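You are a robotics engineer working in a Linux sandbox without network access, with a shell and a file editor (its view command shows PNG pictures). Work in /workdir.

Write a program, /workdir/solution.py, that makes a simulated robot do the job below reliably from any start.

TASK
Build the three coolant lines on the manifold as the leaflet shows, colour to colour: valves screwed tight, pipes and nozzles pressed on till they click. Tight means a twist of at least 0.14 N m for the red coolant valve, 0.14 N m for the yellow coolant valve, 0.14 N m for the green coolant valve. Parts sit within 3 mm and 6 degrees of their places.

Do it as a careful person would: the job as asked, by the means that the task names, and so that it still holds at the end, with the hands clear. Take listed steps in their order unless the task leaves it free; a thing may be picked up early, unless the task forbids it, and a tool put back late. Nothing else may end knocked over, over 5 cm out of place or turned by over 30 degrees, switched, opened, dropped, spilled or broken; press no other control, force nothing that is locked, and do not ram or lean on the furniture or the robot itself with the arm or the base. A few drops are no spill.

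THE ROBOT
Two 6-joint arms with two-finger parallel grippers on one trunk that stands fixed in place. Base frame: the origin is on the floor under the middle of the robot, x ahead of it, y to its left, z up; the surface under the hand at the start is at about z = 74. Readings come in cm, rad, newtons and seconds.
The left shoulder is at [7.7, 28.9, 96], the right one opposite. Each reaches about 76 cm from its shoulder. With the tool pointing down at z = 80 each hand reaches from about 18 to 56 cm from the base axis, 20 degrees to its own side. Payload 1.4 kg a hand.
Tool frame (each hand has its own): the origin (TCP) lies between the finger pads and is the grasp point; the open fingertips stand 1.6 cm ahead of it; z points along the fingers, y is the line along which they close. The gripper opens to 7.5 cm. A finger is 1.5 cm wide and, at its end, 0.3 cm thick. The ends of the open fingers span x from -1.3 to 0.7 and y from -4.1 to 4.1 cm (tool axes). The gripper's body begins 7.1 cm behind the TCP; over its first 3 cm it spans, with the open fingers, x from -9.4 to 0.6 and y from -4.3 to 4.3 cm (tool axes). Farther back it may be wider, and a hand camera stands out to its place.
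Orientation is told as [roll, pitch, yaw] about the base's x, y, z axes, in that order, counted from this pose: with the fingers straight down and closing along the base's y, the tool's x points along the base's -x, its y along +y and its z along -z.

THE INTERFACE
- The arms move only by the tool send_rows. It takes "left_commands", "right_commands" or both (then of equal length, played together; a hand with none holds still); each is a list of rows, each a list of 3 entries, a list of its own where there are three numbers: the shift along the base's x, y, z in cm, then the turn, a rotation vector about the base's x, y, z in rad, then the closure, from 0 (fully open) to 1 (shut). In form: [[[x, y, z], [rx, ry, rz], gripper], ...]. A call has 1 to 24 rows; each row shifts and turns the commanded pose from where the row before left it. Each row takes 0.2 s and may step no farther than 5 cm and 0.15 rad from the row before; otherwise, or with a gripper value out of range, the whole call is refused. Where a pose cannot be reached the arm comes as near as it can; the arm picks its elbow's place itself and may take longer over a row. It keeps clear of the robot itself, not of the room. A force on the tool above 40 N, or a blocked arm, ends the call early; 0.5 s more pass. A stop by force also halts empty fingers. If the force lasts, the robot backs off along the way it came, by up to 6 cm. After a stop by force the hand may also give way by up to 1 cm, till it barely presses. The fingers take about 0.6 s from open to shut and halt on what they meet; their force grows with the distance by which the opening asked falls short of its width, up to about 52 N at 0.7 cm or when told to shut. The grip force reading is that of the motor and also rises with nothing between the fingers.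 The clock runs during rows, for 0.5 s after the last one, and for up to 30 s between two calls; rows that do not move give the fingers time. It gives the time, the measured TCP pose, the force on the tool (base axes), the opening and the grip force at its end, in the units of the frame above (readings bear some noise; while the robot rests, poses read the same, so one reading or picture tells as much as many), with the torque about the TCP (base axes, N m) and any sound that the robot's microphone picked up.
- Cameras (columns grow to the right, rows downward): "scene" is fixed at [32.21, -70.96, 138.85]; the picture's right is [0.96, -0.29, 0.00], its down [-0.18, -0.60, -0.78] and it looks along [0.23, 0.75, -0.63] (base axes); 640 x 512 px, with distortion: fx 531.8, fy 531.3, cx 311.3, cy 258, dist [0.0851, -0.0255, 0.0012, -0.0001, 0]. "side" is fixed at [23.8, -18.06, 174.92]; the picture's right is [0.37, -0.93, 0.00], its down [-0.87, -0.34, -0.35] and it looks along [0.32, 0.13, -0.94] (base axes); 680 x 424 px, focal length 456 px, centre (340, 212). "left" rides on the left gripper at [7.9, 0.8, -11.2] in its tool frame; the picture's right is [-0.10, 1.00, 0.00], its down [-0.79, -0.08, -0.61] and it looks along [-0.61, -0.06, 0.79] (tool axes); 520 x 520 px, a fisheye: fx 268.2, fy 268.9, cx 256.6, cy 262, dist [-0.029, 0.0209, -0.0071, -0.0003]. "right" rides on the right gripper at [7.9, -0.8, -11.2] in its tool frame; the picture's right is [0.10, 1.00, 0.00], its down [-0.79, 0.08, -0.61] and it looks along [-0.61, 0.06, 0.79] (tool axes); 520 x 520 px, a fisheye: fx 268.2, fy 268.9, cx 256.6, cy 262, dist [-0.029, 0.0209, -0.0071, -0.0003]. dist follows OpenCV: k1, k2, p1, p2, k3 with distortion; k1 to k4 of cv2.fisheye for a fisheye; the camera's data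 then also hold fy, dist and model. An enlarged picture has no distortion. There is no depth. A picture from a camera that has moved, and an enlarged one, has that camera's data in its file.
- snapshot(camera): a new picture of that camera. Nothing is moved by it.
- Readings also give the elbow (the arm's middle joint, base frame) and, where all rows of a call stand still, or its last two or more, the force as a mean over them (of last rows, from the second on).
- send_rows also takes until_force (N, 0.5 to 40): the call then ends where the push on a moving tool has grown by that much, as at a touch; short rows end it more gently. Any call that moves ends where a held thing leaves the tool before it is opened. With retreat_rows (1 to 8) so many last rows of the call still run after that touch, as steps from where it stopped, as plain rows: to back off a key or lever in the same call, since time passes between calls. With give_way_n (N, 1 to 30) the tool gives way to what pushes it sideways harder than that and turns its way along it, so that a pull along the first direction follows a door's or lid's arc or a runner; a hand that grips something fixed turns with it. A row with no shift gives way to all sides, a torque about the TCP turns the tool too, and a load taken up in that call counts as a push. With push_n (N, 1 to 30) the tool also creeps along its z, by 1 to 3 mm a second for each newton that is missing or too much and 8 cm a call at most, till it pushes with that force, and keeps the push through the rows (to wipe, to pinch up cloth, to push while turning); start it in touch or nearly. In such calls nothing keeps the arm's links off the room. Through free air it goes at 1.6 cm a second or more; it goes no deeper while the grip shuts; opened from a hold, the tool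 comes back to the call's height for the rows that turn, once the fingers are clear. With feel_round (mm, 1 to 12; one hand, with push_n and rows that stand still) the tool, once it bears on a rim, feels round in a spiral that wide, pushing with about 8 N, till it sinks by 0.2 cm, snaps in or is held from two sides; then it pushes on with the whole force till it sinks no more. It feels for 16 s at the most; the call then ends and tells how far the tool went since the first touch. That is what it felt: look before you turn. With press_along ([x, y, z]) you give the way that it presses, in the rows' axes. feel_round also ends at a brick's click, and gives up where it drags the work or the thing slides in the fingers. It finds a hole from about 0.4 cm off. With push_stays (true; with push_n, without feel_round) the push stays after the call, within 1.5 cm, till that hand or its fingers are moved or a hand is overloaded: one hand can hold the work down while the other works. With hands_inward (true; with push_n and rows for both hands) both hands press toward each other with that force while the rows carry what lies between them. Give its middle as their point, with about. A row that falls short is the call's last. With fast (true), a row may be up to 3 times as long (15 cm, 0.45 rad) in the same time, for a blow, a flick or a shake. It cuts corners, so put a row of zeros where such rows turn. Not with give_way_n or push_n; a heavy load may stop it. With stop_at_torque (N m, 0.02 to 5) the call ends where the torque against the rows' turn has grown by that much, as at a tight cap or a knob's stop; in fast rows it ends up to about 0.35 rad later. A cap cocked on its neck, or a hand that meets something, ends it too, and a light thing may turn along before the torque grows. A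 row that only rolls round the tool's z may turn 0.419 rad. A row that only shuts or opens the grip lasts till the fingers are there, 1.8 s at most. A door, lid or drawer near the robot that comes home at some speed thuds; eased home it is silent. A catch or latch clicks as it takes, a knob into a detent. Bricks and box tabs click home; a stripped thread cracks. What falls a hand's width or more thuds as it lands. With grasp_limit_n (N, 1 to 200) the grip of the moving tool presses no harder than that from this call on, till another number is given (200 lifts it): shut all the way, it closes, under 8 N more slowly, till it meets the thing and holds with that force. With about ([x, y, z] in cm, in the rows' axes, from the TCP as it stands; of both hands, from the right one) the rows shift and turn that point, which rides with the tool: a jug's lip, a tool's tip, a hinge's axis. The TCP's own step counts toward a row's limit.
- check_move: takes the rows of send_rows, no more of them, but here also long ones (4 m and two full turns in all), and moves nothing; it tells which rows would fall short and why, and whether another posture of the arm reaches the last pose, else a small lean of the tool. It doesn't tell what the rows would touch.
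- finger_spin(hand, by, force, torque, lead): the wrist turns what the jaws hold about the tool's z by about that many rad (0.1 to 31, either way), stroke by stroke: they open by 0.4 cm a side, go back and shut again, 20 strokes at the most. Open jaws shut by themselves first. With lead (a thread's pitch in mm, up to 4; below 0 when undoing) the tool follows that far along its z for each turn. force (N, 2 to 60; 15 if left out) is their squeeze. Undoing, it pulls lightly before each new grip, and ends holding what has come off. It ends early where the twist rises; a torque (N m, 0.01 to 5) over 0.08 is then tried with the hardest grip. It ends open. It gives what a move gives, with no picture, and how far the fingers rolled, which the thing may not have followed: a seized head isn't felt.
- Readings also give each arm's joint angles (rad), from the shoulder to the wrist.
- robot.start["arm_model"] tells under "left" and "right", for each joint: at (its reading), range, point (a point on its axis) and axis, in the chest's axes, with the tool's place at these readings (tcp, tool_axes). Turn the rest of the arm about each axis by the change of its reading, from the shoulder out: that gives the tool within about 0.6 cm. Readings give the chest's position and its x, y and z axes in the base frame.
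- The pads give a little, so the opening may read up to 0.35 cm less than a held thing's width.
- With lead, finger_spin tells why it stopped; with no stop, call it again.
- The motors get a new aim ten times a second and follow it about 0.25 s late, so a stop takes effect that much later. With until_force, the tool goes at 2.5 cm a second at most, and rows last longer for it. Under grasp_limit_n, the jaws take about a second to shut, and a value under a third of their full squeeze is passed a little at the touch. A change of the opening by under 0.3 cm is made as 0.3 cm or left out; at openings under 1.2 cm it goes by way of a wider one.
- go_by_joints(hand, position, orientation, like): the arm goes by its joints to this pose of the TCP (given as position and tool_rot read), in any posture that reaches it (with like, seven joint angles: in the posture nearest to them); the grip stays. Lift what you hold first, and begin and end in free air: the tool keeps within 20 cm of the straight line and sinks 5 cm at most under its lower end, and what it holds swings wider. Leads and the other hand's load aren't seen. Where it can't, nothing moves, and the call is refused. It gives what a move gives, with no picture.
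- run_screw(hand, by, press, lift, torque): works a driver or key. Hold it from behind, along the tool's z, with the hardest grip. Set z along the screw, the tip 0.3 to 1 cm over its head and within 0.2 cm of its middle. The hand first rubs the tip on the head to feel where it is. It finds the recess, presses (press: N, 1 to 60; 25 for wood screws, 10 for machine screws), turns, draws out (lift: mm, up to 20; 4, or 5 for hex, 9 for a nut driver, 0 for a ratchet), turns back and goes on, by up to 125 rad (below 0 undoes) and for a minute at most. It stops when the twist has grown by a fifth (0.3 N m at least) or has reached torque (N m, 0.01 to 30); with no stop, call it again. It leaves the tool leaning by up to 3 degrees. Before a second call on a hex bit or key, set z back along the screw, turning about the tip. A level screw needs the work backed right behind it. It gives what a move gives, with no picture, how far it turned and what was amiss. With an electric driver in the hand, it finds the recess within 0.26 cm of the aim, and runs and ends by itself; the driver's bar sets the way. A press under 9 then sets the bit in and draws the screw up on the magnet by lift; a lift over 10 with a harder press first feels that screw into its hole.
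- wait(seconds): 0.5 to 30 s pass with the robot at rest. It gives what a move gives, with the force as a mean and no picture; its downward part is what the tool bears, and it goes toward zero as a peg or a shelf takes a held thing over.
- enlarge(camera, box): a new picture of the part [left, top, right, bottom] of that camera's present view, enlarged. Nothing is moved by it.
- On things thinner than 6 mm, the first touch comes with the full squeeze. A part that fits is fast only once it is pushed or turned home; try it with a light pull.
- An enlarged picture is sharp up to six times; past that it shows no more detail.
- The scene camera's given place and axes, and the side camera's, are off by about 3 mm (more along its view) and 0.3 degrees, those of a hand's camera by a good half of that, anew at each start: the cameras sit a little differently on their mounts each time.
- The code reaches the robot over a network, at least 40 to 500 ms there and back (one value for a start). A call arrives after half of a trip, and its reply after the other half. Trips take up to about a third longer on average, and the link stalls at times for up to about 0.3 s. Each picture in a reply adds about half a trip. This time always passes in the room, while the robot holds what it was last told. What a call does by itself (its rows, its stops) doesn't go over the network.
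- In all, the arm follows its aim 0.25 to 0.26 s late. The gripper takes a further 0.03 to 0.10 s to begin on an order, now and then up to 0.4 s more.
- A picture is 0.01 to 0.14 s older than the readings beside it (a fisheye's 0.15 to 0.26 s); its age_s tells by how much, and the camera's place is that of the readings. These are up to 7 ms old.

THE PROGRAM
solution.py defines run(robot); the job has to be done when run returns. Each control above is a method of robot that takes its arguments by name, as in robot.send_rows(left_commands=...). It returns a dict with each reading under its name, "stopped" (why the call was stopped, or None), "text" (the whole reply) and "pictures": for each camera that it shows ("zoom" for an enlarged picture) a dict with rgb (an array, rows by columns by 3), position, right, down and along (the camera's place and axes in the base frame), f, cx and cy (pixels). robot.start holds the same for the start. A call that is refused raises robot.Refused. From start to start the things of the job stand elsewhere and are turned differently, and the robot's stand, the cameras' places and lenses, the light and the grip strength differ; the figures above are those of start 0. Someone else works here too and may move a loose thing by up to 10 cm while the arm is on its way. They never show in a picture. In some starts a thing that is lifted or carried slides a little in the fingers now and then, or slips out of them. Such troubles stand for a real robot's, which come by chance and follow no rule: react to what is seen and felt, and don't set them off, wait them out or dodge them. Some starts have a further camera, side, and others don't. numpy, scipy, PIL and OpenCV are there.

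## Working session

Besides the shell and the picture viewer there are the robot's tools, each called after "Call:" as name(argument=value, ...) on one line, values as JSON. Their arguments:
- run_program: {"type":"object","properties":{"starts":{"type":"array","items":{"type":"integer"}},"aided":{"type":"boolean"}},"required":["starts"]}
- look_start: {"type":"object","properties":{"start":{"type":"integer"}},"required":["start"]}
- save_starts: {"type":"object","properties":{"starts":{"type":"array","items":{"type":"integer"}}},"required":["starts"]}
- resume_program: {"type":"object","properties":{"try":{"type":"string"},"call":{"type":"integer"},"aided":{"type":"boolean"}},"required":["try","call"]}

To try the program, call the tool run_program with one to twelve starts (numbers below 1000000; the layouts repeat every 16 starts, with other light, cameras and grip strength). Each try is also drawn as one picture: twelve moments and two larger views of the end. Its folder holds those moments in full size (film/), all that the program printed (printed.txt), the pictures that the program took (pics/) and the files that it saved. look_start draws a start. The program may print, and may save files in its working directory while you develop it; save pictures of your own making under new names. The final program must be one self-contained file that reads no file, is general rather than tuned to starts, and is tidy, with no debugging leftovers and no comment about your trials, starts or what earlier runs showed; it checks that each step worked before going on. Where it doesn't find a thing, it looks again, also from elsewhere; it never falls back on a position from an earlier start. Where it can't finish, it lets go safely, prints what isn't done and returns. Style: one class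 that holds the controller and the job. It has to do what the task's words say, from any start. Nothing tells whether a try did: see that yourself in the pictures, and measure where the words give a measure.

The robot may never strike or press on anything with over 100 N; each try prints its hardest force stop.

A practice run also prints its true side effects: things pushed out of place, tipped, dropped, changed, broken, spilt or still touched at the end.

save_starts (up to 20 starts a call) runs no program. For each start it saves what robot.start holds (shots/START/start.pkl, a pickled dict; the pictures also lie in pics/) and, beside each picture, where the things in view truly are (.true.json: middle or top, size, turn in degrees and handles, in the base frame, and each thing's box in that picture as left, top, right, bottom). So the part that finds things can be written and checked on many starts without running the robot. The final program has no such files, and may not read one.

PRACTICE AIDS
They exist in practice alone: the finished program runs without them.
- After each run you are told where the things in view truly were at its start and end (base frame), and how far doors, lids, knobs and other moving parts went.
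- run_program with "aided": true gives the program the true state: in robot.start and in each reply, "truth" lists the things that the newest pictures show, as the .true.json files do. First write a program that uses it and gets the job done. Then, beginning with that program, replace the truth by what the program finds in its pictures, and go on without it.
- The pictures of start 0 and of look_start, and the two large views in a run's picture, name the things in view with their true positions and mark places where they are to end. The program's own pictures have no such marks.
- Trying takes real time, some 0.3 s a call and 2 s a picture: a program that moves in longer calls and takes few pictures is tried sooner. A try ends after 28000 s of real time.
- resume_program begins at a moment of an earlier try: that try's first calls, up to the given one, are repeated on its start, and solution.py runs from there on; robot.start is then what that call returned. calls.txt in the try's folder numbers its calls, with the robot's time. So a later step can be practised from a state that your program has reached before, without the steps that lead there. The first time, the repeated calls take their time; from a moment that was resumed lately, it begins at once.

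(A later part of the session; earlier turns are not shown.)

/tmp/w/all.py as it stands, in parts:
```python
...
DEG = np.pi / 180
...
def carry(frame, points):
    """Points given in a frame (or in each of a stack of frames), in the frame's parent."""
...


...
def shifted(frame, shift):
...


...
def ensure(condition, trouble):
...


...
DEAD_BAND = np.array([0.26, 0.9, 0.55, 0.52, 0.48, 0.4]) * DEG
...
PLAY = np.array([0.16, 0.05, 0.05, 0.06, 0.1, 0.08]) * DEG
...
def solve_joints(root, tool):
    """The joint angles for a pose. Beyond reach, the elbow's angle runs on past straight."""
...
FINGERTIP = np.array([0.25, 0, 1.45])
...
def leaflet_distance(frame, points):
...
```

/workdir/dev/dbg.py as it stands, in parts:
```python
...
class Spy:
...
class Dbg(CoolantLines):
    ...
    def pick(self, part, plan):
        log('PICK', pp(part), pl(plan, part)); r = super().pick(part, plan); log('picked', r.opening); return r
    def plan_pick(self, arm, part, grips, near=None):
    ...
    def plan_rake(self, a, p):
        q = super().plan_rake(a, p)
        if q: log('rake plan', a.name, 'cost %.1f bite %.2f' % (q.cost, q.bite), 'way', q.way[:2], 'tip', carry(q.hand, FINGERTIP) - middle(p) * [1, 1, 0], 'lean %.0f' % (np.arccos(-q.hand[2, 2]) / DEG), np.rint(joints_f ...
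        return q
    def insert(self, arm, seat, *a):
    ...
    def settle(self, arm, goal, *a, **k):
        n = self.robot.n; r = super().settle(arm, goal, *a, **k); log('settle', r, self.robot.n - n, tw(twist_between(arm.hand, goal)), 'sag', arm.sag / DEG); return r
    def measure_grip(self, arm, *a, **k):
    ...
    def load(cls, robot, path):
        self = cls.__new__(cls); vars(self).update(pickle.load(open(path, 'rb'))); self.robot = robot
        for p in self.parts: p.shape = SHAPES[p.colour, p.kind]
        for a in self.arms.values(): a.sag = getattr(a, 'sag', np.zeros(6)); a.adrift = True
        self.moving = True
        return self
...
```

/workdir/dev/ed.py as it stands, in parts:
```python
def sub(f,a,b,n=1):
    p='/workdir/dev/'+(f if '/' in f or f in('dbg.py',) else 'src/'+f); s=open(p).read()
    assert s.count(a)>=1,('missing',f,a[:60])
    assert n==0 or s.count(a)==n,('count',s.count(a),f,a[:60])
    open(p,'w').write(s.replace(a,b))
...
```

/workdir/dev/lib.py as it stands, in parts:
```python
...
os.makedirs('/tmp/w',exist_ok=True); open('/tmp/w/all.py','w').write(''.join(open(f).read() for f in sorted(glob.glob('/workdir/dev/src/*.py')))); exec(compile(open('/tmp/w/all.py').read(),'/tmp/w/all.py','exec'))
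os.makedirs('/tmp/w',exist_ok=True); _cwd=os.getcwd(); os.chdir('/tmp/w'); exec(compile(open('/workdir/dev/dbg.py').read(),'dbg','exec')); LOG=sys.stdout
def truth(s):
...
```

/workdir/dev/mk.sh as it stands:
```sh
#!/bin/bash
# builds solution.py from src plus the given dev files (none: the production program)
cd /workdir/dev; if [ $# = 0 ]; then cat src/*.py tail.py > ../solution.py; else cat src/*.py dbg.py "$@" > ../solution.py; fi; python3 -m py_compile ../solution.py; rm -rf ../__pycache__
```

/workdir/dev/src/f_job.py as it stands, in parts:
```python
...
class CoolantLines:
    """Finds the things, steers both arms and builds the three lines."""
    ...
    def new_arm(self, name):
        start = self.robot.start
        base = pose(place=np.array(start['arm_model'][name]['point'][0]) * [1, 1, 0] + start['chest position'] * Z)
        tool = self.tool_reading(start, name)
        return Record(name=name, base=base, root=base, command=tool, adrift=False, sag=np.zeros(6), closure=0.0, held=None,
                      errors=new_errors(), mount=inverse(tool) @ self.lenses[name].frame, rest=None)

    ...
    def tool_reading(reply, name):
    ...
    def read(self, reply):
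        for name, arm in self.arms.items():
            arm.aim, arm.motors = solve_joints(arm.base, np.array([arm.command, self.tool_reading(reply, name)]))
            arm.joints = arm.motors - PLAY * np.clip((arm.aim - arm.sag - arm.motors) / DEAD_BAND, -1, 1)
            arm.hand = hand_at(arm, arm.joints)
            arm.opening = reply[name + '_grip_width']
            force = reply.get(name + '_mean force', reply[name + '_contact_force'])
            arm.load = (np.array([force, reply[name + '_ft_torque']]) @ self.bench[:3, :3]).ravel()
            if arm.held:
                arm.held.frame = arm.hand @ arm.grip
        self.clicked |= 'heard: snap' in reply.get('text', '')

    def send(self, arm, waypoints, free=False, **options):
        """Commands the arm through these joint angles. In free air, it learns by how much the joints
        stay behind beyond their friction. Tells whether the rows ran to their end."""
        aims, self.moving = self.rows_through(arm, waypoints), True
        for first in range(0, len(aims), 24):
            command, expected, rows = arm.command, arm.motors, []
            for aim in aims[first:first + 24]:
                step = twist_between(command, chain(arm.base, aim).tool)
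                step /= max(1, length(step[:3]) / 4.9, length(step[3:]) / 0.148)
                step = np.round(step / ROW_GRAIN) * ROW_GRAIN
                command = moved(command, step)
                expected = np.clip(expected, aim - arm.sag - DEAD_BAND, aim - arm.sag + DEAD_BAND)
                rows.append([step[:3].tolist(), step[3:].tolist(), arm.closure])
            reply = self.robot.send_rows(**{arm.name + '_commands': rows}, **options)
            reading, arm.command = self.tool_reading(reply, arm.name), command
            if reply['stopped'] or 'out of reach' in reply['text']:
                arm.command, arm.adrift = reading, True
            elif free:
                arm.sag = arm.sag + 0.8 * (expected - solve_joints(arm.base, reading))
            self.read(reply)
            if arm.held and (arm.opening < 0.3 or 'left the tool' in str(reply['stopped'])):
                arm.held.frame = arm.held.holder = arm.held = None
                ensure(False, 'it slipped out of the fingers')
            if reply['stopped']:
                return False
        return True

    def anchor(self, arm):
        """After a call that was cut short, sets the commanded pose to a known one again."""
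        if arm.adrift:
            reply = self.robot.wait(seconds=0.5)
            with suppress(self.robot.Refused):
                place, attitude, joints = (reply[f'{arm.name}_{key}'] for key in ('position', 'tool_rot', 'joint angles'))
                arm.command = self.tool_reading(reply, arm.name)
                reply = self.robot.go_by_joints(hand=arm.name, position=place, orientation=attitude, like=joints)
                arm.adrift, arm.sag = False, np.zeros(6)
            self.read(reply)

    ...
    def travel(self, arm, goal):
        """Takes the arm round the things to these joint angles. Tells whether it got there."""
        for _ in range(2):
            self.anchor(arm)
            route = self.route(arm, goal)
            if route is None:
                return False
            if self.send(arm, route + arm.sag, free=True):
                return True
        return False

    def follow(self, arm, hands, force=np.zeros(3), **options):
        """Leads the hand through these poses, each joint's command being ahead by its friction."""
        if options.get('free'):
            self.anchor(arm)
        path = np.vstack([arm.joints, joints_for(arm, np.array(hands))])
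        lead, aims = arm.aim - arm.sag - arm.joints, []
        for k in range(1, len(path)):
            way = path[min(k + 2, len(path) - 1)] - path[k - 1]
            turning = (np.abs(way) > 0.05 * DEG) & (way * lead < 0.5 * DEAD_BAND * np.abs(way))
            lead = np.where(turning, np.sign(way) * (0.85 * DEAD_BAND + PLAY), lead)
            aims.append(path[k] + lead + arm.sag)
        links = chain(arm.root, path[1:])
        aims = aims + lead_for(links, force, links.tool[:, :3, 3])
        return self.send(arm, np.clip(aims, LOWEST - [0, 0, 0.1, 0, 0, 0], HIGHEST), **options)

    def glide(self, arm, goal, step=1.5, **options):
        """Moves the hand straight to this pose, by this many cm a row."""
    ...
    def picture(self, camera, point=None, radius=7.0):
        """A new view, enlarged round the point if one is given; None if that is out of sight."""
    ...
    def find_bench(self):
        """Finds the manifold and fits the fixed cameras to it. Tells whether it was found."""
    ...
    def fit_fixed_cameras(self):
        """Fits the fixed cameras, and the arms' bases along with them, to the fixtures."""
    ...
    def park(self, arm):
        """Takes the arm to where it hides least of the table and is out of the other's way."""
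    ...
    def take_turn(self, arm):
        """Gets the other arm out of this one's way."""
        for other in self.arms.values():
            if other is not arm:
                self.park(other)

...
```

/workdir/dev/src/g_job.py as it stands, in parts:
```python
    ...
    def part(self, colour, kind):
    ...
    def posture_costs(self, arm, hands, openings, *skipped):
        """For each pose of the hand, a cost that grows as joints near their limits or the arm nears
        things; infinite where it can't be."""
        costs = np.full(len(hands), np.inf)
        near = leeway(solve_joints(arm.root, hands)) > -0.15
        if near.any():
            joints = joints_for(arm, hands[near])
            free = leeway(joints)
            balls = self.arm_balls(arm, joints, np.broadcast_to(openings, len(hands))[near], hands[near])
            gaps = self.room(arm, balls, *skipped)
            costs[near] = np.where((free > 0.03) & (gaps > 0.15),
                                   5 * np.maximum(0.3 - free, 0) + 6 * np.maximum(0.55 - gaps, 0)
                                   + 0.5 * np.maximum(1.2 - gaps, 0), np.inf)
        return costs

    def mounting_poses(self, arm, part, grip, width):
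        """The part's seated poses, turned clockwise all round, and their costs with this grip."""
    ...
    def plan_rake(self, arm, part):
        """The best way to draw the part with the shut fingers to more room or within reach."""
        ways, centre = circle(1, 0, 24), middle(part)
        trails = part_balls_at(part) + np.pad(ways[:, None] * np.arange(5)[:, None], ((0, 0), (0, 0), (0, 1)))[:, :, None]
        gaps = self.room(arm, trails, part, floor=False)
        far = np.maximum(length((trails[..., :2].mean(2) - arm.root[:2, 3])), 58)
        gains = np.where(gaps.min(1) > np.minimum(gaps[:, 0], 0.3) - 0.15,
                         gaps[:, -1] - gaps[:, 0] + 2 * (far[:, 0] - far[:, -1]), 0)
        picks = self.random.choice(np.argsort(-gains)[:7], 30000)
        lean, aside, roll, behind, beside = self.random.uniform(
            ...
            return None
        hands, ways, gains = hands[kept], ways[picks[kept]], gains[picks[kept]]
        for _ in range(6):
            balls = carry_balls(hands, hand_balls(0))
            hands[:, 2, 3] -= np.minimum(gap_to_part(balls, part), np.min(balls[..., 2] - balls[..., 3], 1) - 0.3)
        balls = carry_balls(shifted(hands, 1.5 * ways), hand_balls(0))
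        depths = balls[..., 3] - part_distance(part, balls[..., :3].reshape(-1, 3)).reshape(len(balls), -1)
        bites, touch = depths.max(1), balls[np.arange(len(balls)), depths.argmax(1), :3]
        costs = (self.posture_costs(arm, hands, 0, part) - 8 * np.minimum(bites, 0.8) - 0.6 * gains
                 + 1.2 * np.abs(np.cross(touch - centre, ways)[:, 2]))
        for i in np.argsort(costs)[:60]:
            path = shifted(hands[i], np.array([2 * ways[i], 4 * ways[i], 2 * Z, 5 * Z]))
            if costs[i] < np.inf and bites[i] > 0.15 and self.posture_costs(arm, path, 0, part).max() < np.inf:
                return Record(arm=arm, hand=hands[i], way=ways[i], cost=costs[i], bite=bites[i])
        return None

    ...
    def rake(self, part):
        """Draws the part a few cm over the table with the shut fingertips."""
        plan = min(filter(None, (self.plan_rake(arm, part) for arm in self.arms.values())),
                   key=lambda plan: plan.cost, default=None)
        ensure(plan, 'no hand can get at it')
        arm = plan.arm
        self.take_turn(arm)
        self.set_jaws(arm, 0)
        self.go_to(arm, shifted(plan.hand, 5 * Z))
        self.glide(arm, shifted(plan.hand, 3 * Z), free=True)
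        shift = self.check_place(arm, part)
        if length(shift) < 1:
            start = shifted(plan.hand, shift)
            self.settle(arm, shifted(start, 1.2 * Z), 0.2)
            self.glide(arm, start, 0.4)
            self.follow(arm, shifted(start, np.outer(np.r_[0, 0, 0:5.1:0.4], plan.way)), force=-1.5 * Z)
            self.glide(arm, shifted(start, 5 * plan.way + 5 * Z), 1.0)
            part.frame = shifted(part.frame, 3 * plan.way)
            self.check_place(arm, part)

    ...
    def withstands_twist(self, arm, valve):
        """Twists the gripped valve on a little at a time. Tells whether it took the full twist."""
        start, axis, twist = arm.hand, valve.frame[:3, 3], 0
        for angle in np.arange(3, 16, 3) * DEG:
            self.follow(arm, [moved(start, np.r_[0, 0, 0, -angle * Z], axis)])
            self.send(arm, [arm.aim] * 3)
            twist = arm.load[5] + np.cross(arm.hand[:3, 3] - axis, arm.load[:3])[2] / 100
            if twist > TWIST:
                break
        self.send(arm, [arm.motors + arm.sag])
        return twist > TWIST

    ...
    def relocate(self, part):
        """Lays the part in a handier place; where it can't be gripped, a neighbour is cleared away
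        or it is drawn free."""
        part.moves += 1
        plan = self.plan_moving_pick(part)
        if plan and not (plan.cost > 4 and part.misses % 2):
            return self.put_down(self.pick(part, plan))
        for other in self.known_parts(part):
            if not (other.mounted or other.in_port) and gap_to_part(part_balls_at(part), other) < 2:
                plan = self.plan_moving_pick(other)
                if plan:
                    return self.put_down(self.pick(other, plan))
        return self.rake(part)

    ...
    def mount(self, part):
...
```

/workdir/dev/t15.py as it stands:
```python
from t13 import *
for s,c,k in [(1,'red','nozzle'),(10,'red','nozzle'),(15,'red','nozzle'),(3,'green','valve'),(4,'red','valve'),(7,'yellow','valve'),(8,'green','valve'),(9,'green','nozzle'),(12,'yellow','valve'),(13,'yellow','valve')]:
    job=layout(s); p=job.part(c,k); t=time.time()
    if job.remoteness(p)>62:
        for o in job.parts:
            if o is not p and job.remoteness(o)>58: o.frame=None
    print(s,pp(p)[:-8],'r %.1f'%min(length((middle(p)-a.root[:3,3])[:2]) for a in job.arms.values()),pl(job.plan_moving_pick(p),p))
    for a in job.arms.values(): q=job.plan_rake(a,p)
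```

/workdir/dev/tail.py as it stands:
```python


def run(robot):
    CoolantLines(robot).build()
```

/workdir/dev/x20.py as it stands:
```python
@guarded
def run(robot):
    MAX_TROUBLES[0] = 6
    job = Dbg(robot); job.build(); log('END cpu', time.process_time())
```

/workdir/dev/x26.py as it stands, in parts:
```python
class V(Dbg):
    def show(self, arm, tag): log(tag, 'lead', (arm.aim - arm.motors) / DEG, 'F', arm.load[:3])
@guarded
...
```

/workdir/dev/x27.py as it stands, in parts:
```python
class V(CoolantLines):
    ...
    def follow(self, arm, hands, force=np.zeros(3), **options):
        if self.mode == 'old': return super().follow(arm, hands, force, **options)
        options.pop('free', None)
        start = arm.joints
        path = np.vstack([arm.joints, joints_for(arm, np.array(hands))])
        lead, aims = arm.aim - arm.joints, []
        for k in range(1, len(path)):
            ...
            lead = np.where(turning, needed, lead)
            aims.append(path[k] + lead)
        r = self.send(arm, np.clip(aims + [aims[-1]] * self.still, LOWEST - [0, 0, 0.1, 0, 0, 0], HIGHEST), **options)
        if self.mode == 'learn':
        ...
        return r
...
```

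```bash
cd /workdir/dev; cat ed.py; cat > /tmp/e.py <<'EOF'
import sys; sys.path.insert(0, '/workdir/dev')
from ed import *
F, G = '/workdir/dev/src/f_job.py', '/workdir/dev/src/g_job.py'
def sub(f, a, b):
    s = open(f).read(); assert s.count(a) == 1, (s.count(a), a); open(f, 'w').write(s.replace(a, b))
sub(F, """command=tool, adrift=False, sag=np.zeros(6), closure=0.0, held=None,""", """command=tool, adrift=False, closure=0.0, held=None,""")
sub(F, "(arm.aim - arm.sag - arm.motors)", "(arm.aim - arm.motors)")
sub(F, '''    def send(self, arm, waypoints, free=False, **options):
        """Commands the arm through these joint angles. In free air, it learns by how much the joints
        stay behind beyond their friction. Tells whether the rows ran to their end."""''', '''    def send(self, arm, waypoints, **options):
        """Commands the arm through these joint angles. Tells whether the rows ran to their end."""''')
sub(F, "command, expected, rows = arm.command, arm.motors, []", "command, rows = arm.command, []")
sub(F, """                expected = np.clip(expected, aim - arm.sag - DEAD_BAND, aim - arm.sag + DEAD_BAND)
""", "")
sub(F, """            reading, arm.command = self.tool_reading(reply, arm.name), command
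            if reply['stopped'] or 'out of reach' in reply['text']:
                arm.command, arm.adrift = reading, True
            elif free:
                arm.sag = arm.sag + 0.8 * (expected - solve_joints(arm.base, reading))
""", """            arm.command = command
            if reply['stopped'] or 'out of reach' in reply['text']:
                arm.command, arm.adrift = self.tool_reading(reply, arm.name), True
""")
sub(F, "arm.adrift, arm.sag = False, np.zeros(6)", "arm.adrift = False")
sub(F, "if self.send(arm, route + arm.sag, free=True):", "if self.send(arm, [*route, goal, goal, goal]):")
sub(F, '''    def follow(self, arm, hands, force=np.zeros(3), **options):
        """Leads the hand through these poses, each joint's command being ahead by its friction."""
        if options.get('free'):''', '''    def follow(self, arm, hands, force=np.zeros(3), free=False, **options):
        """Leads the hand through these poses, each joint's command being ahead by its friction and
        by what this force takes. A hand that is in free air is anchored first."""
        if free:''')
sub(F, "lead, aims = arm.aim - arm.sag - arm.joints, []", "lead, aims = arm.aim - arm.joints, []")
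sub(F, "(0.85 * DEAD_BAND + PLAY), lead)", "(0.8 * DEAD_BAND + PLAY), lead)")
sub(F, "aims.append(path[k] + lead + arm.sag)", "aims.append(path[k] + lead)")
sub(G, "[arm.motors + arm.sag]", "[arm.motors]")
sub(G, """                                   + 0.5 * np.maximum(1.2 - gaps, 0), np.inf)
""", """                                   + 0.5 * np.maximum(1.2 - gaps, 0), np.inf)
            sightlines = carry(hands[near], np.linspace(arm.mount[:3, 3], 3 * Z, 8))
            costs[near] += 3 * (leaflet_distance(self.leaflet, sightlines).min(1) < 0)
""")
sub(G, """For each pose of the hand, a cost that grows as joints near their limits or the arm nears
        things; infinite where it can't be.""", """For each pose of the hand, a cost that grows as joints near their limits, the arm nears
        things or the leaflet blocks its camera; infinite where it can't be.""")
sub(G, """        costs = (self.posture_costs(arm, hands, 0, part) - 8 * np.minimum(bites, 0.8) - 0.6 * gains
                 + 1.2 * np.abs(np.cross(touch - centre, ways)[:, 2]))
""", """        overhangs = carry(hands, FINGERTIP) - centre
        strokes = np.clip(-1.6 * np.sum(overhangs * ways, 1) + 5 * (overhangs[:, 2] < 0.4), 0.5, 5)
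        costs = (self.posture_costs(arm, hands, 0, part) - 6 * np.minimum(bites, 0.8) - 0.6 * gains - 1.5 * strokes
                 + 1.2 * np.abs(np.cross(touch - centre, ways)[:, 2]))
""")
sub(G, """way=ways[i], cost=costs[i], bite=bites[i])""", """way=ways[i], stroke=strokes[i], cost=costs[i])""")
sub(G, '''        """The best way to draw the part with the shut fingers to more room or within reach."""''',
 '''        """The best way to draw the part with the shut fingers to more room or within reach. Fingers
        that only lie on it stop before their tips pass its top, where they would shoot it away."""''')
sub(G, """            self.follow(arm, shifted(start, np.outer(np.r_[0, 0, 0:5.1:0.4], plan.way)), force=-1.5 * Z)
            self.glide(arm, shifted(start, 5 * plan.way + 5 * Z), 1.0)
            part.frame = shifted(part.frame, 3 * plan.way)
""", """            self.follow(arm, shifted(start, np.outer(np.r_[0, 0, 0:plan.stroke:0.3], plan.way)), force=-1.5 * Z)
            self.glide(arm, shifted(start, plan.stroke * plan.way + 5 * Z), 1.0)
            part.frame = shifted(part.frame, 0.6 * plan.stroke * plan.way)
""")
sub(F, '''        """Gets the other arm out of this one's way."""
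''', '''        """Gets the other arm out of this one's way."""
        ensure(not arm.held, 'the hand is not free')
''')
D = '/workdir/dev/dbg.py'
sub(D, "'cost %.1f bite %.2f' % (q.cost, q.bite)", "'cost %.1f stroke %.2f' % (q.cost, q.stroke)")
sub(D, ", 'sag', arm.sag / DEG); return r", "); return r")
sub(D, "a.sag = getattr(a, 'sag', np.zeros(6)); ", "")
EOF
python3 /tmp/e.py; ./mk.sh x20.py; python3 t15.py 2>&1 | tail -3; cut -c1-150 log.txt | head -20
```

```text
def sub(f,a,b,n=1):
    p='/workdir/dev/'+(f if '/' in f or f in('dbg.py',) else 'src/'+f); s=open(p).read()
    assert s.count(a)>=1,('missing',f,a[:60])
    assert n==0 or s.count(a)==n,('count',s.count(a),f,a[:60])
    open(p,'w').write(s.replace(a,b))
def between(f,a,b,new):
    p='/workdir/dev/src/'+f; s=open(p).read(); i=s.index(a); j=s.index(b,i+1) if b else len(s)
    open(p,'w').write(s[:i]+new+s[j:])
   0.0 rake plan left cost -13.9 stroke 5.00 way [-0.5   0.87] tip [-0.23 -1.94  1.82] lean 54 [-16.  83.  44.   2.  10. 105.]
13 yellow valve [27.4 29.3  1.2] head -94 slope 0 r 70.7 None
   0.0 rake plan left cost -13.0 stroke 3.88 way [-0.97  0.26] tip [ 2.28 -0.88  2.14] lean 66 [ -6.  87.  39. -10.  18.  73.]cut: log.txt: No such file or directory
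```

```bash
cd /workdir/dev; python3 t15.py 2>&1 | cut -c1-150
```

```text
1 red nozzle [-1.94 33.75  0.84] head 78 slope -13 r 42.2 None
   0.0 rake plan right cost -16.6 stroke 5.00 way [-0.26 -0.97] tip [-0.08  1.44  1.11] lean 53 [55. 78. 46.  3. 16. 73.]
   0.0 rake plan left cost -10.4 stroke 5.00 way [-0.71  0.71] tip [ 0.1  -3.17  0.91] lean 66 [-34.  52. 120. -34. -58.  42.]
10 red nozzle [-2.   30.4   0.82] head -78 slope -14 r 43.6 None
   0.0 rake plan right cost -11.5 stroke 4.55 way [-0.71 -0.71] tip [1.07 2.95 2.63] lean 72 [ 57.  75.  68. -33.  31.  76.]
   0.0 rake plan left cost -12.5 stroke 5.00 way [-0.26  0.97] tip [-0.44 -0.83  1.1 ] lean 35 [ -9.  34. 120.  -5.   0. -16.]
15 red nozzle [ 7.26 20.65  0.87] head -102 slope -14 r 54.7 None
   0.0 rake plan right cost -14.1 stroke 4.72 way [-0. -1.] tip [0.08 2.95 1.91] lean 51 [42. 80. 38. 17. 17. 50.]
   0.0 rake plan left cost -11.8 stroke 5.00 way [ 0.5  -0.87] tip [0.   3.45 0.74] lean 23 [-13.  55.  74.  34.  19.  74.]
3 green valve [28.38 28.08  1.56] head -131 slope 1 r 68.0 right cost 12.5 open 3.2 w 2.3 foot [-3.79  0.    4.23] slant -50 lean 51 q [  2.  80.  39.
   0.0 rake plan right cost -5.2 stroke 2.80 way [-0.26 -0.97] tip [-0.32  1.9   2.47] lean 57 [  5.  85.  35.   9.  25. -57.]
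4 red valve [21.59 25.51  1.21] head -73 slope 1 r 68.3 None
   0.0 rake plan left cost -16.5 stroke 5.00 way [-0.97  0.26] tip [ 3.15 -0.71  1.15] lean 54 [-10.  80.  43.   8.  32.  92.]
7 yellow valve [28.89 31.15  1.35] head -103 slope 1 r 73.8 None
   0.0 rake plan left cost -13.1 stroke 5.00 way [-0.71 -0.71] tip [1.84 3.59 1.33] lean 68 [ -1.  82.  50. -23.  22.  76.]
8 green valve [25.5  24.01  1.3 ] head -102 slope 1 r 71.1 None
   0.0 rake plan left cost -14.5 stroke 5.00 way [-0.71  0.71] tip [ 1.98 -2.42  1.54] lean 55 [-14.  87.  32.   6.   6.  77.]
9 green nozzle [28.48 26.67  1.34] head -113 slope 6 r 73.4 None
   0.0 rake plan left cost -14.1 stroke 5.00 way [-0.5   0.87] tip [ 0.78 -3.    1.65] lean 70 [-13.  91.  40. -21.   5.  93.]
12 yellow valve [26.06 20.98  1.49] head -10 slope 0 r 72.3 None
   0.0 rake plan left cost -13.9 stroke 5.00 way [-0.5   0.87] tip [-0.23 -1.94  1.82] lean 54 [-16.  83.  44.   2.  10. 105.]
13 yellow valve [27.4 29.3  1.2] head -94 slope 0 r 70.7 None
   0.0 rake plan left cost -13.0 stroke 3.88 way [-0.97  0.26] tip [ 2.28 -0.88  2.14] lean 66 [ -6.  87.  39. -10.  18.  73.]
```

```bash
cd /workdir/dev; python3 - <<'EOF'
from ed import *
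sub('g_job.py', "if plan and not (plan.cost > 4 and part.misses % 2):", "if plan and plan.cost < (9, 4, np.inf)[part.misses % 3]:")
EOF
sed -i 's/MAX_TROUBLES\[0\] = 6/MAX_TROUBLES[0] = 10/' x20.py; ./mk.sh x20.py
```

```text
(no output)
```

Call:
run_program(starts=[160,161,162,163,164,167,168,169,170,172])

```text
start 160: the program ran to its end; ended at 1691 s after 1070 calls; force stops 0; side effects: none; picture: runs/037_start160/film.png
truly, at the start (base frame, cm): red coolant valve middle [71.9, 25.8, 75.2], turned 127.0 degrees; short jointed pipe middle [39.1, -28.8, 75.2], turned -160.0 degrees; red needle nozzle middle [57.2, 4.9, 74.9], turned 101.0 degrees; yellow coolant valve middle [55.7, 37.3, 75.2], turned 11.0 degrees; long jointed pipe middle [52.5, -27.4, 81.1], turned -90.0 degrees; yellow wide nozzle middle [37.1, 2.6, 75.1], turned 126.0 degrees; green coolant valve middle [49.8, 6.7, 75.2], turned -82.0 degrees; medium jointed pipe middle [52.5, -34.0, 80.1], turned -90.0 degrees; green shower nozzle middle [35.9, 9.2, 75.4], turned -53.0 degrees
truly, at the end (base frame, cm): red coolant valve middle [50.3, 0.2, 79.9], turned 128.0 degrees; short jointed pipe middle [50.0, 0.0, 85.8], turned 147.0 degrees; red needle nozzle middle [50.0, 0.0, 91.3], turned -158.0 degrees; yellow coolant valve middle [49.9, -7.2, 79.9], turned -162.0 degrees; long jointed pipe middle [50.0, -7.5, 87.8], turned -134.0 degrees; yellow wide nozzle middle [50.0, -7.5, 94.5], turned -168.0 degrees; green coolant valve middle [49.9, -14.6, 79.9], turned -173.0 degrees; medium jointed pipe middle [50.0, -15.0, 86.8], turned -126.0 degrees; green shower nozzle middle [50.0, -15.0, 92.8], turned 175.0 degrees
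The red valve: the fingers missed it.
The green valve: it is stuck above its seat.
The yellow valve: the fingers missed it.

start 161: the program ran to its end; ended at 1728 s after 1111 calls; force stops 0; side effects: none; picture: runs/037_start161/film.png
truly, at the start (base frame, cm): red coolant valve middle [68.0, 19.4, 75.2], turned -136.0 degrees; short jointed pipe middle [31.3, -21.7, 75.2], turned 72.0 degrees; red needle nozzle middle [48.1, 26.3, 74.9], turned 126.0 degrees; yellow coolant valve middle [60.4, -13.8, 75.2], turned 179.0 degrees; long jointed pipe middle [52.5, -27.4, 81.1], turned -90.0 degrees; yellow wide nozzle middle [55.9, 30.4, 75.1], turned 10.0 degrees; green coolant valve middle [36.7, 9.3, 75.2], turned -12.0 degrees; medium jointed pipe middle [52.5, -34.0, 80.1], turned -90.0 degrees; green shower nozzle middle [58.4, -0.1, 75.4], turned -80.0 degrees
truly, at the end (base frame, cm): red coolant valve middle [49.7, 0.1, 79.9], turned -116.0 degrees; short jointed pipe middle [50.0, 0.0, 85.8], turned -155.0 degrees; red needle nozzle middle [50.0, 0.0, 91.3], turned 70.0 degrees; yellow coolant valve middle [49.7, -7.3, 79.9], turned -131.0 degrees; long jointed pipe middle [50.0, -7.5, 87.8], turned -127.0 degrees; yellow wide nozzle middle [50.1, -7.6, 94.6], turned 133.0 degrees; green coolant valve middle [49.9, -14.6, 79.9], turned -172.0 degrees; medium jointed pipe middle [50.0, -15.0, 86.8], turned -120.0 degrees; green shower nozzle middle [50.0, -14.9, 92.8], turned 169.0 degrees

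start 162: the program ran to its end; ended at 1627 s after 1254 calls; force stops 1, the hardest at 40 N; side effects: none; picture: runs/037_start162/film.png
truly, at the start (base frame, cm): red coolant valve middle [46.0, 13.0, 75.2], turned 141.0 degrees; short jointed pipe middle [58.6, -22.0, 75.2], turned -162.0 degrees; red needle nozzle middle [57.5, -15.4, 74.9], turned -58.0 degrees; yellow coolant valve middle [52.7, 6.3, 75.6], turned 133.0 degrees; long jointed pipe middle [52.5, -27.4, 81.1], turned -90.0 degrees; yellow wide nozzle middle [39.7, 20.0, 75.1], turned -32.0 degrees; green coolant valve middle [40.3, -2.2, 75.2], turned 10.0 degrees; medium jointed pipe middle [52.5, -34.0, 80.1], turned -90.0 degrees; green shower nozzle middle [61.2, 22.4, 75.4], turned 179.0 degrees
truly, at the end (base frame, cm): red coolant valve middle [49.8, 0.3, 79.9], turned -151.0 degrees; short jointed pipe middle [50.0, 0.0, 85.8], turned 76.0 degrees; red needle nozzle middle [50.1, 0.1, 91.4], turned -178.0 degrees; yellow coolant valve middle [49.9, -7.2, 79.9], turned -161.0 degrees; long jointed pipe middle [50.0, -7.5, 87.8], turned -141.0 degrees; yellow wide nozzle middle [50.0, -7.5, 94.5], turned 136.0 degrees; green coolant valve middle [49.6, -14.9, 79.9], turned -110.0 degrees; medium jointed pipe middle [50.0, -15.0, 86.8], turned -134.0 degrees; green shower nozzle middle [50.0, -15.1, 92.8], turned 125.0 degrees
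The red pipe: it slipped out of the fingers.
The yellow valve: it does not go into its place.

start 163: the program ran to its end; ended at 1881 s after 1441 calls; force stops 0; side effects: none; picture: runs/037_start163/film.png
truly, at the start (base frame, cm): red coolant valve middle [44.3, -27.6, 75.2], turned -139.0 degrees; short jointed pipe middle [2.7, -53.1, 75.2], turned -112.0 degrees; red needle nozzle middle [48.1, 2.9, 74.9], turned 111.0 degrees; yellow coolant valve middle [58.3, -23.6, 75.2], turned -40.0 degrees; long jointed pipe middle [21.3, -53.0, 81.1], turned -135.0 degrees; yellow wide nozzle middle [42.4, -8.3, 75.1], turned 145.0 degrees; green coolant valve middle [73.6, -37.7, 75.2], turned -85.0 degrees; medium jointed pipe middle [16.6, -57.6, 80.1], turned -135.0 degrees; green shower nozzle middle [35.3, -49.9, 75.4], turned -88.0 degrees; leaflet middle [52.1, -55.4, 87.3], turned -134.0 degrees
truly, at the end (base frame, cm): red coolant valve middle [39.1, -31.5, 79.9], turned 137.0 degrees; short jointed pipe middle [38.9, -31.8, 85.8], turned 129.0 degrees; red needle nozzle middle [38.9, -31.8, 91.3], turned 122.0 degrees; yellow coolant valve middle [33.9, -37.0, 79.9], turned 114.0 degrees; long jointed pipe middle [33.6, -37.1, 87.8], turned 142.0 degrees; yellow wide nozzle middle [33.6, -37.1, 94.6], turned 119.0 degrees; green coolant valve middle [28.6, -42.3, 79.9], turned 110.0 degrees; medium jointed pipe middle [28.3, -42.4, 86.8], turned 164.0 degrees; green shower nozzle middle [41.8, 9.8, 75.3], turned -120.0 degrees
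The green nozzle: it is no longer where it was seen.
The green valve: it is no longer where it was seen.
The green valve: it is no longer where it was seen.
The green valve: the fingers missed it.
The yellow valve: it can not be mounted with this grip.
The yellow pipe: it did not click.
The red nozzle: the arm found no free way.
The green nozzle: it did not click.
The green nozzle: The truth value of an array with more than one element is ambiguous. Use a.any() or a.all().
The green nozzle: it can not be mounted with this grip.
Stopped: too many troubles.
Not done: the green nozzle is not mounted.

start 164: the program ran to its end; ended at 1889 s after 1136 calls; force stops 0; side effects: none; picture: runs/037_start164/film.png
truly, at the start (base frame, cm): red coolant valve middle [71.9, 13.1, 75.2], turned 18.0 degrees; short jointed pipe middle [45.0, -58.7, 75.2], turned 107.0 degrees; red needle nozzle middle [64.0, -6.8, 74.9], turned 94.0 degrees; yellow coolant valve middle [43.7, -25.2, 75.2], turned 163.0 degrees; long jointed pipe middle [52.5, -32.4, 81.1], turned -90.0 degrees; yellow wide nozzle middle [55.6, -11.0, 75.1], turned 177.0 degrees; green coolant valve middle [54.9, 32.1, 75.2], turned 31.0 degrees; medium jointed pipe middle [52.5, -39.0, 80.1], turned -90.0 degrees; green shower nozzle middle [43.8, -11.7, 75.4], turned 62.0 degrees
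truly, at the end (base frame, cm): red coolant valve middle [49.8, -4.7, 79.9], turned -148.0 degrees; short jointed pipe middle [50.0, -5.0, 85.8], turned -158.0 degrees; red needle nozzle middle [50.0, -5.0, 91.4], turned -146.0 degrees; yellow coolant valve middle [49.8, -12.2, 79.9], turned -139.0 degrees; long jointed pipe middle [50.0, -12.5, 87.8], turned -139.0 degrees; yellow wide nozzle middle [50.0, -12.5, 94.5], turned 122.0 degrees; green coolant valve middle [50.1, -19.6, 79.9], turned 171.0 degrees; medium jointed pipe middle [50.0, -20.0, 86.8], turned -131.0 degrees; green shower nozzle middle [50.0, -20.0, 92.8], turned -165.0 degrees
The red valve: it can not be gripped as it lies.
The yellow nozzle: the arm found no free way.

start 167: the program ran to its end; ended at 1754 s after 1326 calls; force stops 1, the hardest at 44 N; side effects: none; picture: runs/037_start167/film.png
truly, at the start (base frame, cm): red coolant valve middle [55.0, 7.3, 75.5], turned 74.0 degrees; short jointed pipe middle [47.2, -31.0, 75.6], turned 106.0 degrees; red needle nozzle middle [34.9, 18.5, 74.9], turned -122.0 degrees; yellow coolant valve middle [79.3, 23.6, 75.2], turned -13.0 degrees; long jointed pipe middle [52.5, -27.4, 81.1], turned -90.0 degrees; yellow wide nozzle middle [67.9, 26.3, 75.1], turned -76.0 degrees; green coolant valve middle [68.6, 17.7, 75.2], turned -120.0 degrees; medium jointed pipe middle [52.5, -34.0, 80.1], turned -90.0 degrees; green shower nozzle middle [58.4, 24.9, 75.4], turned -128.0 degrees
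truly, at the end (base frame, cm): red coolant valve middle [50.0, 0.4, 79.9], turned -179.0 degrees; short jointed pipe middle [50.0, 0.0, 85.8], turned -133.0 degrees; red needle nozzle middle [50.0, 0.0, 91.3], turned 155.0 degrees; yellow coolant valve middle [49.9, -7.1, 79.9], turned -171.0 degrees; long jointed pipe middle [50.0, -7.5, 87.8], turned -120.0 degrees; yellow wide nozzle middle [50.1, -7.5, 94.6], turned 148.0 degrees; green coolant valve middle [50.1, -14.6, 79.9], turned 161.0 degrees; medium jointed pipe middle [50.0, -15.0, 86.8], turned -126.0 degrees; green shower nozzle middle [50.0, -14.9, 92.8], turned -155.0 degrees
The red valve: the fingers missed it.
The red valve: the fingers missed it.
The yellow valve: it can not be mounted with this grip.

start 168: the program ran to its end; ended at 1504 s after 1056 calls; force stops 0; side effects: none; picture: runs/037_start168/film.png
truly, at the start (base frame, cm): red coolant valve middle [52.0, 39.1, 75.2], turned 16.0 degrees; short jointed pipe middle [35.8, -29.1, 75.2], turned 104.0 degrees; red needle nozzle middle [45.6, 7.2, 75.2], turned -91.0 degrees; yellow coolant valve middle [35.4, 8.0, 75.2], turned 38.0 degrees; long jointed pipe middle [52.5, -27.4, 81.1], turned -90.0 degrees; yellow wide nozzle middle [57.0, -6.2, 75.1], turned 22.0 degrees; green coolant valve middle [75.9, 16.4, 75.2], turned -11.0 degrees; medium jointed pipe middle [52.5, -34.0, 80.1], turned -90.0 degrees; green shower nozzle middle [60.6, 14.9, 75.4], turned -64.0 degrees
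truly, at the end (base frame, cm): red coolant valve middle [50.2, 0.3, 79.9], turned 139.0 degrees; short jointed pipe middle [50.0, 0.0, 85.8], turned -151.0 degrees; red needle nozzle middle [50.0, 0.0, 91.4], turned 133.0 degrees; yellow coolant valve middle [49.7, -7.3, 79.9], turned -131.0 degrees; long jointed pipe middle [50.0, -7.5, 87.8], turned -136.0 degrees; yellow wide nozzle middle [50.0, -7.6, 94.6], turned 123.0 degrees; green coolant valve middle [49.9, -14.7, 79.9], turned -169.0 degrees; medium jointed pipe middle [50.0, -15.0, 86.8], turned -119.0 degrees; green shower nozzle middle [50.0, -15.0, 92.7], turned -141.0 degrees

start 169: the program ran to its end; ended at 1902 s after 1452 calls; force stops 0; side effects: none; picture: runs/037_start169/film.png
truly, at the start (base frame, cm): red coolant valve middle [48.3, 7.5, 75.5], turned -80.0 degrees; short jointed pipe middle [56.1, -38.4, 75.9], turned 4.0 degrees; red needle nozzle middle [59.6, -0.8, 74.9], turned -120.0 degrees; yellow coolant valve middle [44.7, -10.2, 75.2], turned 8.0 degrees; long jointed pipe middle [52.5, -27.4, 81.1], turned -90.0 degrees; yellow wide nozzle middle [69.8, 13.4, 75.1], turned 117.0 degrees; green coolant valve middle [43.9, -5.3, 75.1], turned -146.0 degrees; medium jointed pipe middle [52.5, -34.0, 80.1], turned -90.0 degrees; green shower nozzle middle [78.4, 19.1, 75.4], turned 67.0 degrees
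truly, at the end (base frame, cm): red coolant valve middle [50.2, -0.3, 79.9], turned 35.0 degrees; short jointed pipe middle [50.0, 0.0, 85.8], turned -129.0 degrees; red needle nozzle middle [50.0, 0.0, 91.4], turned -165.0 degrees; yellow coolant valve middle [49.9, -7.2, 79.9], turned -161.0 degrees; long jointed pipe middle [50.0, -7.5, 87.8], turned 143.0 degrees; yellow wide nozzle middle [50.0, -7.5, 94.6], turned 97.0 degrees; green coolant valve middle [49.7, -14.8, 79.9], turned -121.0 degrees; medium jointed pipe middle [50.0, -15.0, 86.8], turned -125.0 degrees; green shower nozzle middle [50.0, -15.0, 92.8], turned -98.0 degrees
The green valve: it has shifted in the fingers.
The red valve: it slipped out of the fingers.
The green nozzle: it could not be laid handily.
The red valve: it slipped out of the fingers.
The yellow valve: it can not be mounted with this grip.
The yellow pipe: it slipped out of the fingers.
The green nozzle: it can not be gripped as it lies.
The green nozzle: it has shifted in the fingers.

start 170: the program ran to its end; ended at 1530 s after 1205 calls; force stops 0; side effects: none; picture: runs/037_start170/film.png
truly, at the start (base frame, cm): red coolant valve middle [43.9, 2.5, 75.1], turned -119.0 degrees; short jointed pipe middle [38.8, -39.7, 75.2], turned -47.0 degrees; red needle nozzle middle [48.0, 22.9, 74.9], turned -127.0 degrees; yellow coolant valve middle [63.4, -16.2, 75.2], turned 160.0 degrees; long jointed pipe middle [52.5, -27.4, 81.1], turned -90.0 degrees; yellow wide nozzle middle [61.5, -1.5, 75.1], turned 100.0 degrees; green coolant valve middle [45.5, 16.6, 75.2], turned 122.0 degrees; medium jointed pipe middle [52.5, -34.0, 80.1], turned -90.0 degrees; green shower nozzle middle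 [57.2, -8.2, 75.4], turned -115.0 degrees
truly, at the end (base frame, cm): red coolant valve middle [50.0, 0.4, 79.9], turned 180.0 degrees; short jointed pipe middle [50.0, 0.0, 85.8], turned -143.0 degrees; red needle nozzle middle [50.1, 0.0, 91.4], turned -146.0 degrees; yellow coolant valve middle [49.9, -7.2, 79.9], turned -170.0 degrees; long jointed pipe middle [50.0, -7.5, 87.8], turned -130.0 degrees; yellow wide nozzle middle [50.0, -7.5, 94.5], turned 94.0 degrees; green coolant valve middle [50.1, -14.7, 79.9], turned 158.0 degrees; medium jointed pipe middle [50.0, -15.0, 86.8], turned -114.0 degrees; green shower nozzle middle [50.1, -15.0, 92.8], turned 154.0 degrees
The yellow valve: it is no longer where it was seen.
The yellow valve: the arm found no free way.
The yellow nozzle: the arm found no free way.

start 172: the program ran to its end; ended at 2201 s after 1350 calls; force stops 0; side effects: none; picture: runs/037_start172/film.png
truly, at the start (base frame, cm): red coolant valve middle [47.3, 15.4, 75.5], turned -23.0 degrees; short jointed pipe middle [38.2, -35.5, 75.2], turned 160.0 degrees; red needle nozzle middle [58.9, 36.0, 74.9], turned -19.0 degrees; yellow coolant valve middle [76.2, 13.9, 75.2], turned 80.0 degrees; long jointed pipe middle [52.5, -27.4, 81.1], turned -90.0 degrees; yellow wide nozzle middle [40.0, 29.0, 75.1], turned 119.0 degrees; green coolant valve middle [62.4, 2.2, 75.2], turned 132.0 degrees; medium jointed pipe middle [52.5, -34.0, 80.1], turned -90.0 degrees; green shower nozzle middle [59.1, -15.4, 75.4], turned 14.0 degrees
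truly, at the end (base frame, cm): red coolant valve middle [49.6, -0.1, 79.9], turned -79.0 degrees; short jointed pipe middle [50.0, 0.0, 85.8], turned 138.0 degrees; red needle nozzle middle [50.0, 0.0, 91.3], turned 166.0 degrees; yellow coolant valve middle [49.7, -7.3, 79.9], turned -131.0 degrees; long jointed pipe middle [50.0, -7.5, 87.8], turned -76.0 degrees; yellow wide nozzle middle [50.0, -7.5, 94.6], turned 155.0 degrees; green coolant valve middle [50.0, -14.6, 79.9], turned -179.0 degrees; medium jointed pipe middle [50.0, -15.0, 86.8], turned -126.0 degrees; green shower nozzle middle [50.0, -15.0, 92.7], turned 165.0 degrees
The green valve: it can not be gripped as it lies.
The green valve: it is stuck above its seat.
```

```bash
cd /workdir; cp solution.py dev/good_037.py; cp -r dev/src dev/src_037; python3 -c "
import cv2; im=cv2.imread('runs/037_start161/film.png'); print(im.shape); cv2.imwrite('dev/a.png', im[int(im.shape[0]*0.55):])"
```

```text
(1000, 1280, 3)
```

View /workdir/dev/a.png

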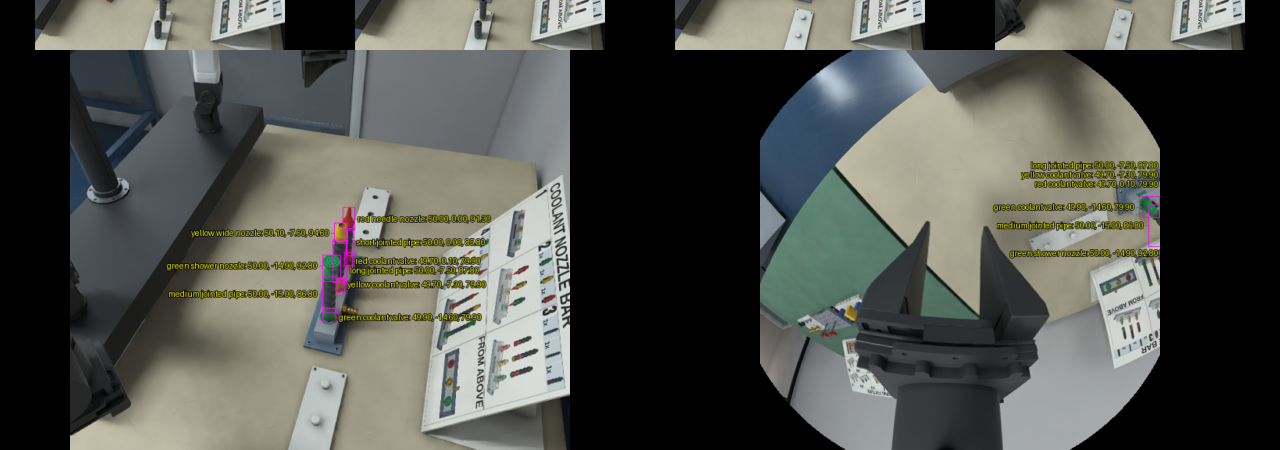

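```bash
cd /workdir; cat > dev/x29.py <<'EOF'
def run(robot):
    job = CoolantLines(Spy(robot)); job.find_bench()
    for arm in job.arms.values(): job.park(arm)
    job.fit_fixed_cameras()
    for k, (y, z) in enumerate([(12, 0.62), (0, 0.62), (-12, 0.62), (12, 0.22), (0, 0.22), (-12, 0.22)]):
        v = job.picture('side', carry(job.leaflet, [13.5 * z, y, 26.5 * z]), 9)
        cv2.imwrite('leaf%d.png' % k, np.uint8(v.image[:, :, ::-1]))
EOF
dev/mk.sh x29.py
```

```text
(no output)
```

Call:
run_program(starts=[0])

```text
start 0: the program ran to its end; ended at 13 s after 15 calls; force stops 0; side effects: none; picture: runs/038_start0/film.png
truly, at the start (base frame, cm): red coolant valve middle [71.9, 25.8, 75.2], turned 127.0 degrees; short jointed pipe middle [39.1, -28.8, 75.2], turned -160.0 degrees; red needle nozzle middle [57.2, 4.9, 74.9], turned 101.0 degrees; yellow coolant valve middle [55.7, 37.3, 75.2], turned 11.0 degrees; long jointed pipe middle [52.5, -27.4, 81.1], turned -90.0 degrees; yellow wide nozzle middle [37.1, 2.6, 75.1], turned 126.0 degrees; green coolant valve middle [49.8, 6.7, 75.2], turned -82.0 degrees; medium jointed pipe middle [52.5, -34.0, 80.1], turned -90.0 degrees; green shower nozzle middle [35.9, 9.2, 75.4], turned -53.0 degrees
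truly, at the end (base frame, cm): red coolant valve middle [71.9, 25.8, 75.2], turned 127.0 degrees; short jointed pipe middle [39.1, -28.8, 75.2], turned -160.0 degrees; red needle nozzle middle [57.2, 4.9, 74.9], turned 101.0 degrees; yellow coolant valve middle [55.7, 37.3, 75.2], turned 11.0 degrees; long jointed pipe middle [52.5, -27.4, 81.1], turned -90.0 degrees; yellow wide nozzle middle [37.1, 2.6, 75.1], turned 126.0 degrees; green coolant valve middle [49.8, 6.7, 75.2], turned -82.0 degrees; medium jointed pipe middle [52.5, -34.0, 80.1], turned -90.0 degrees; green shower nozzle middle [35.9, 9.2, 75.4], turned -53.0 degrees
```

```bash
cd /workdir/dev; python3 mo.py 3 560 ../runs/038_start0/leaf?.png
```

```text
(no output)
```

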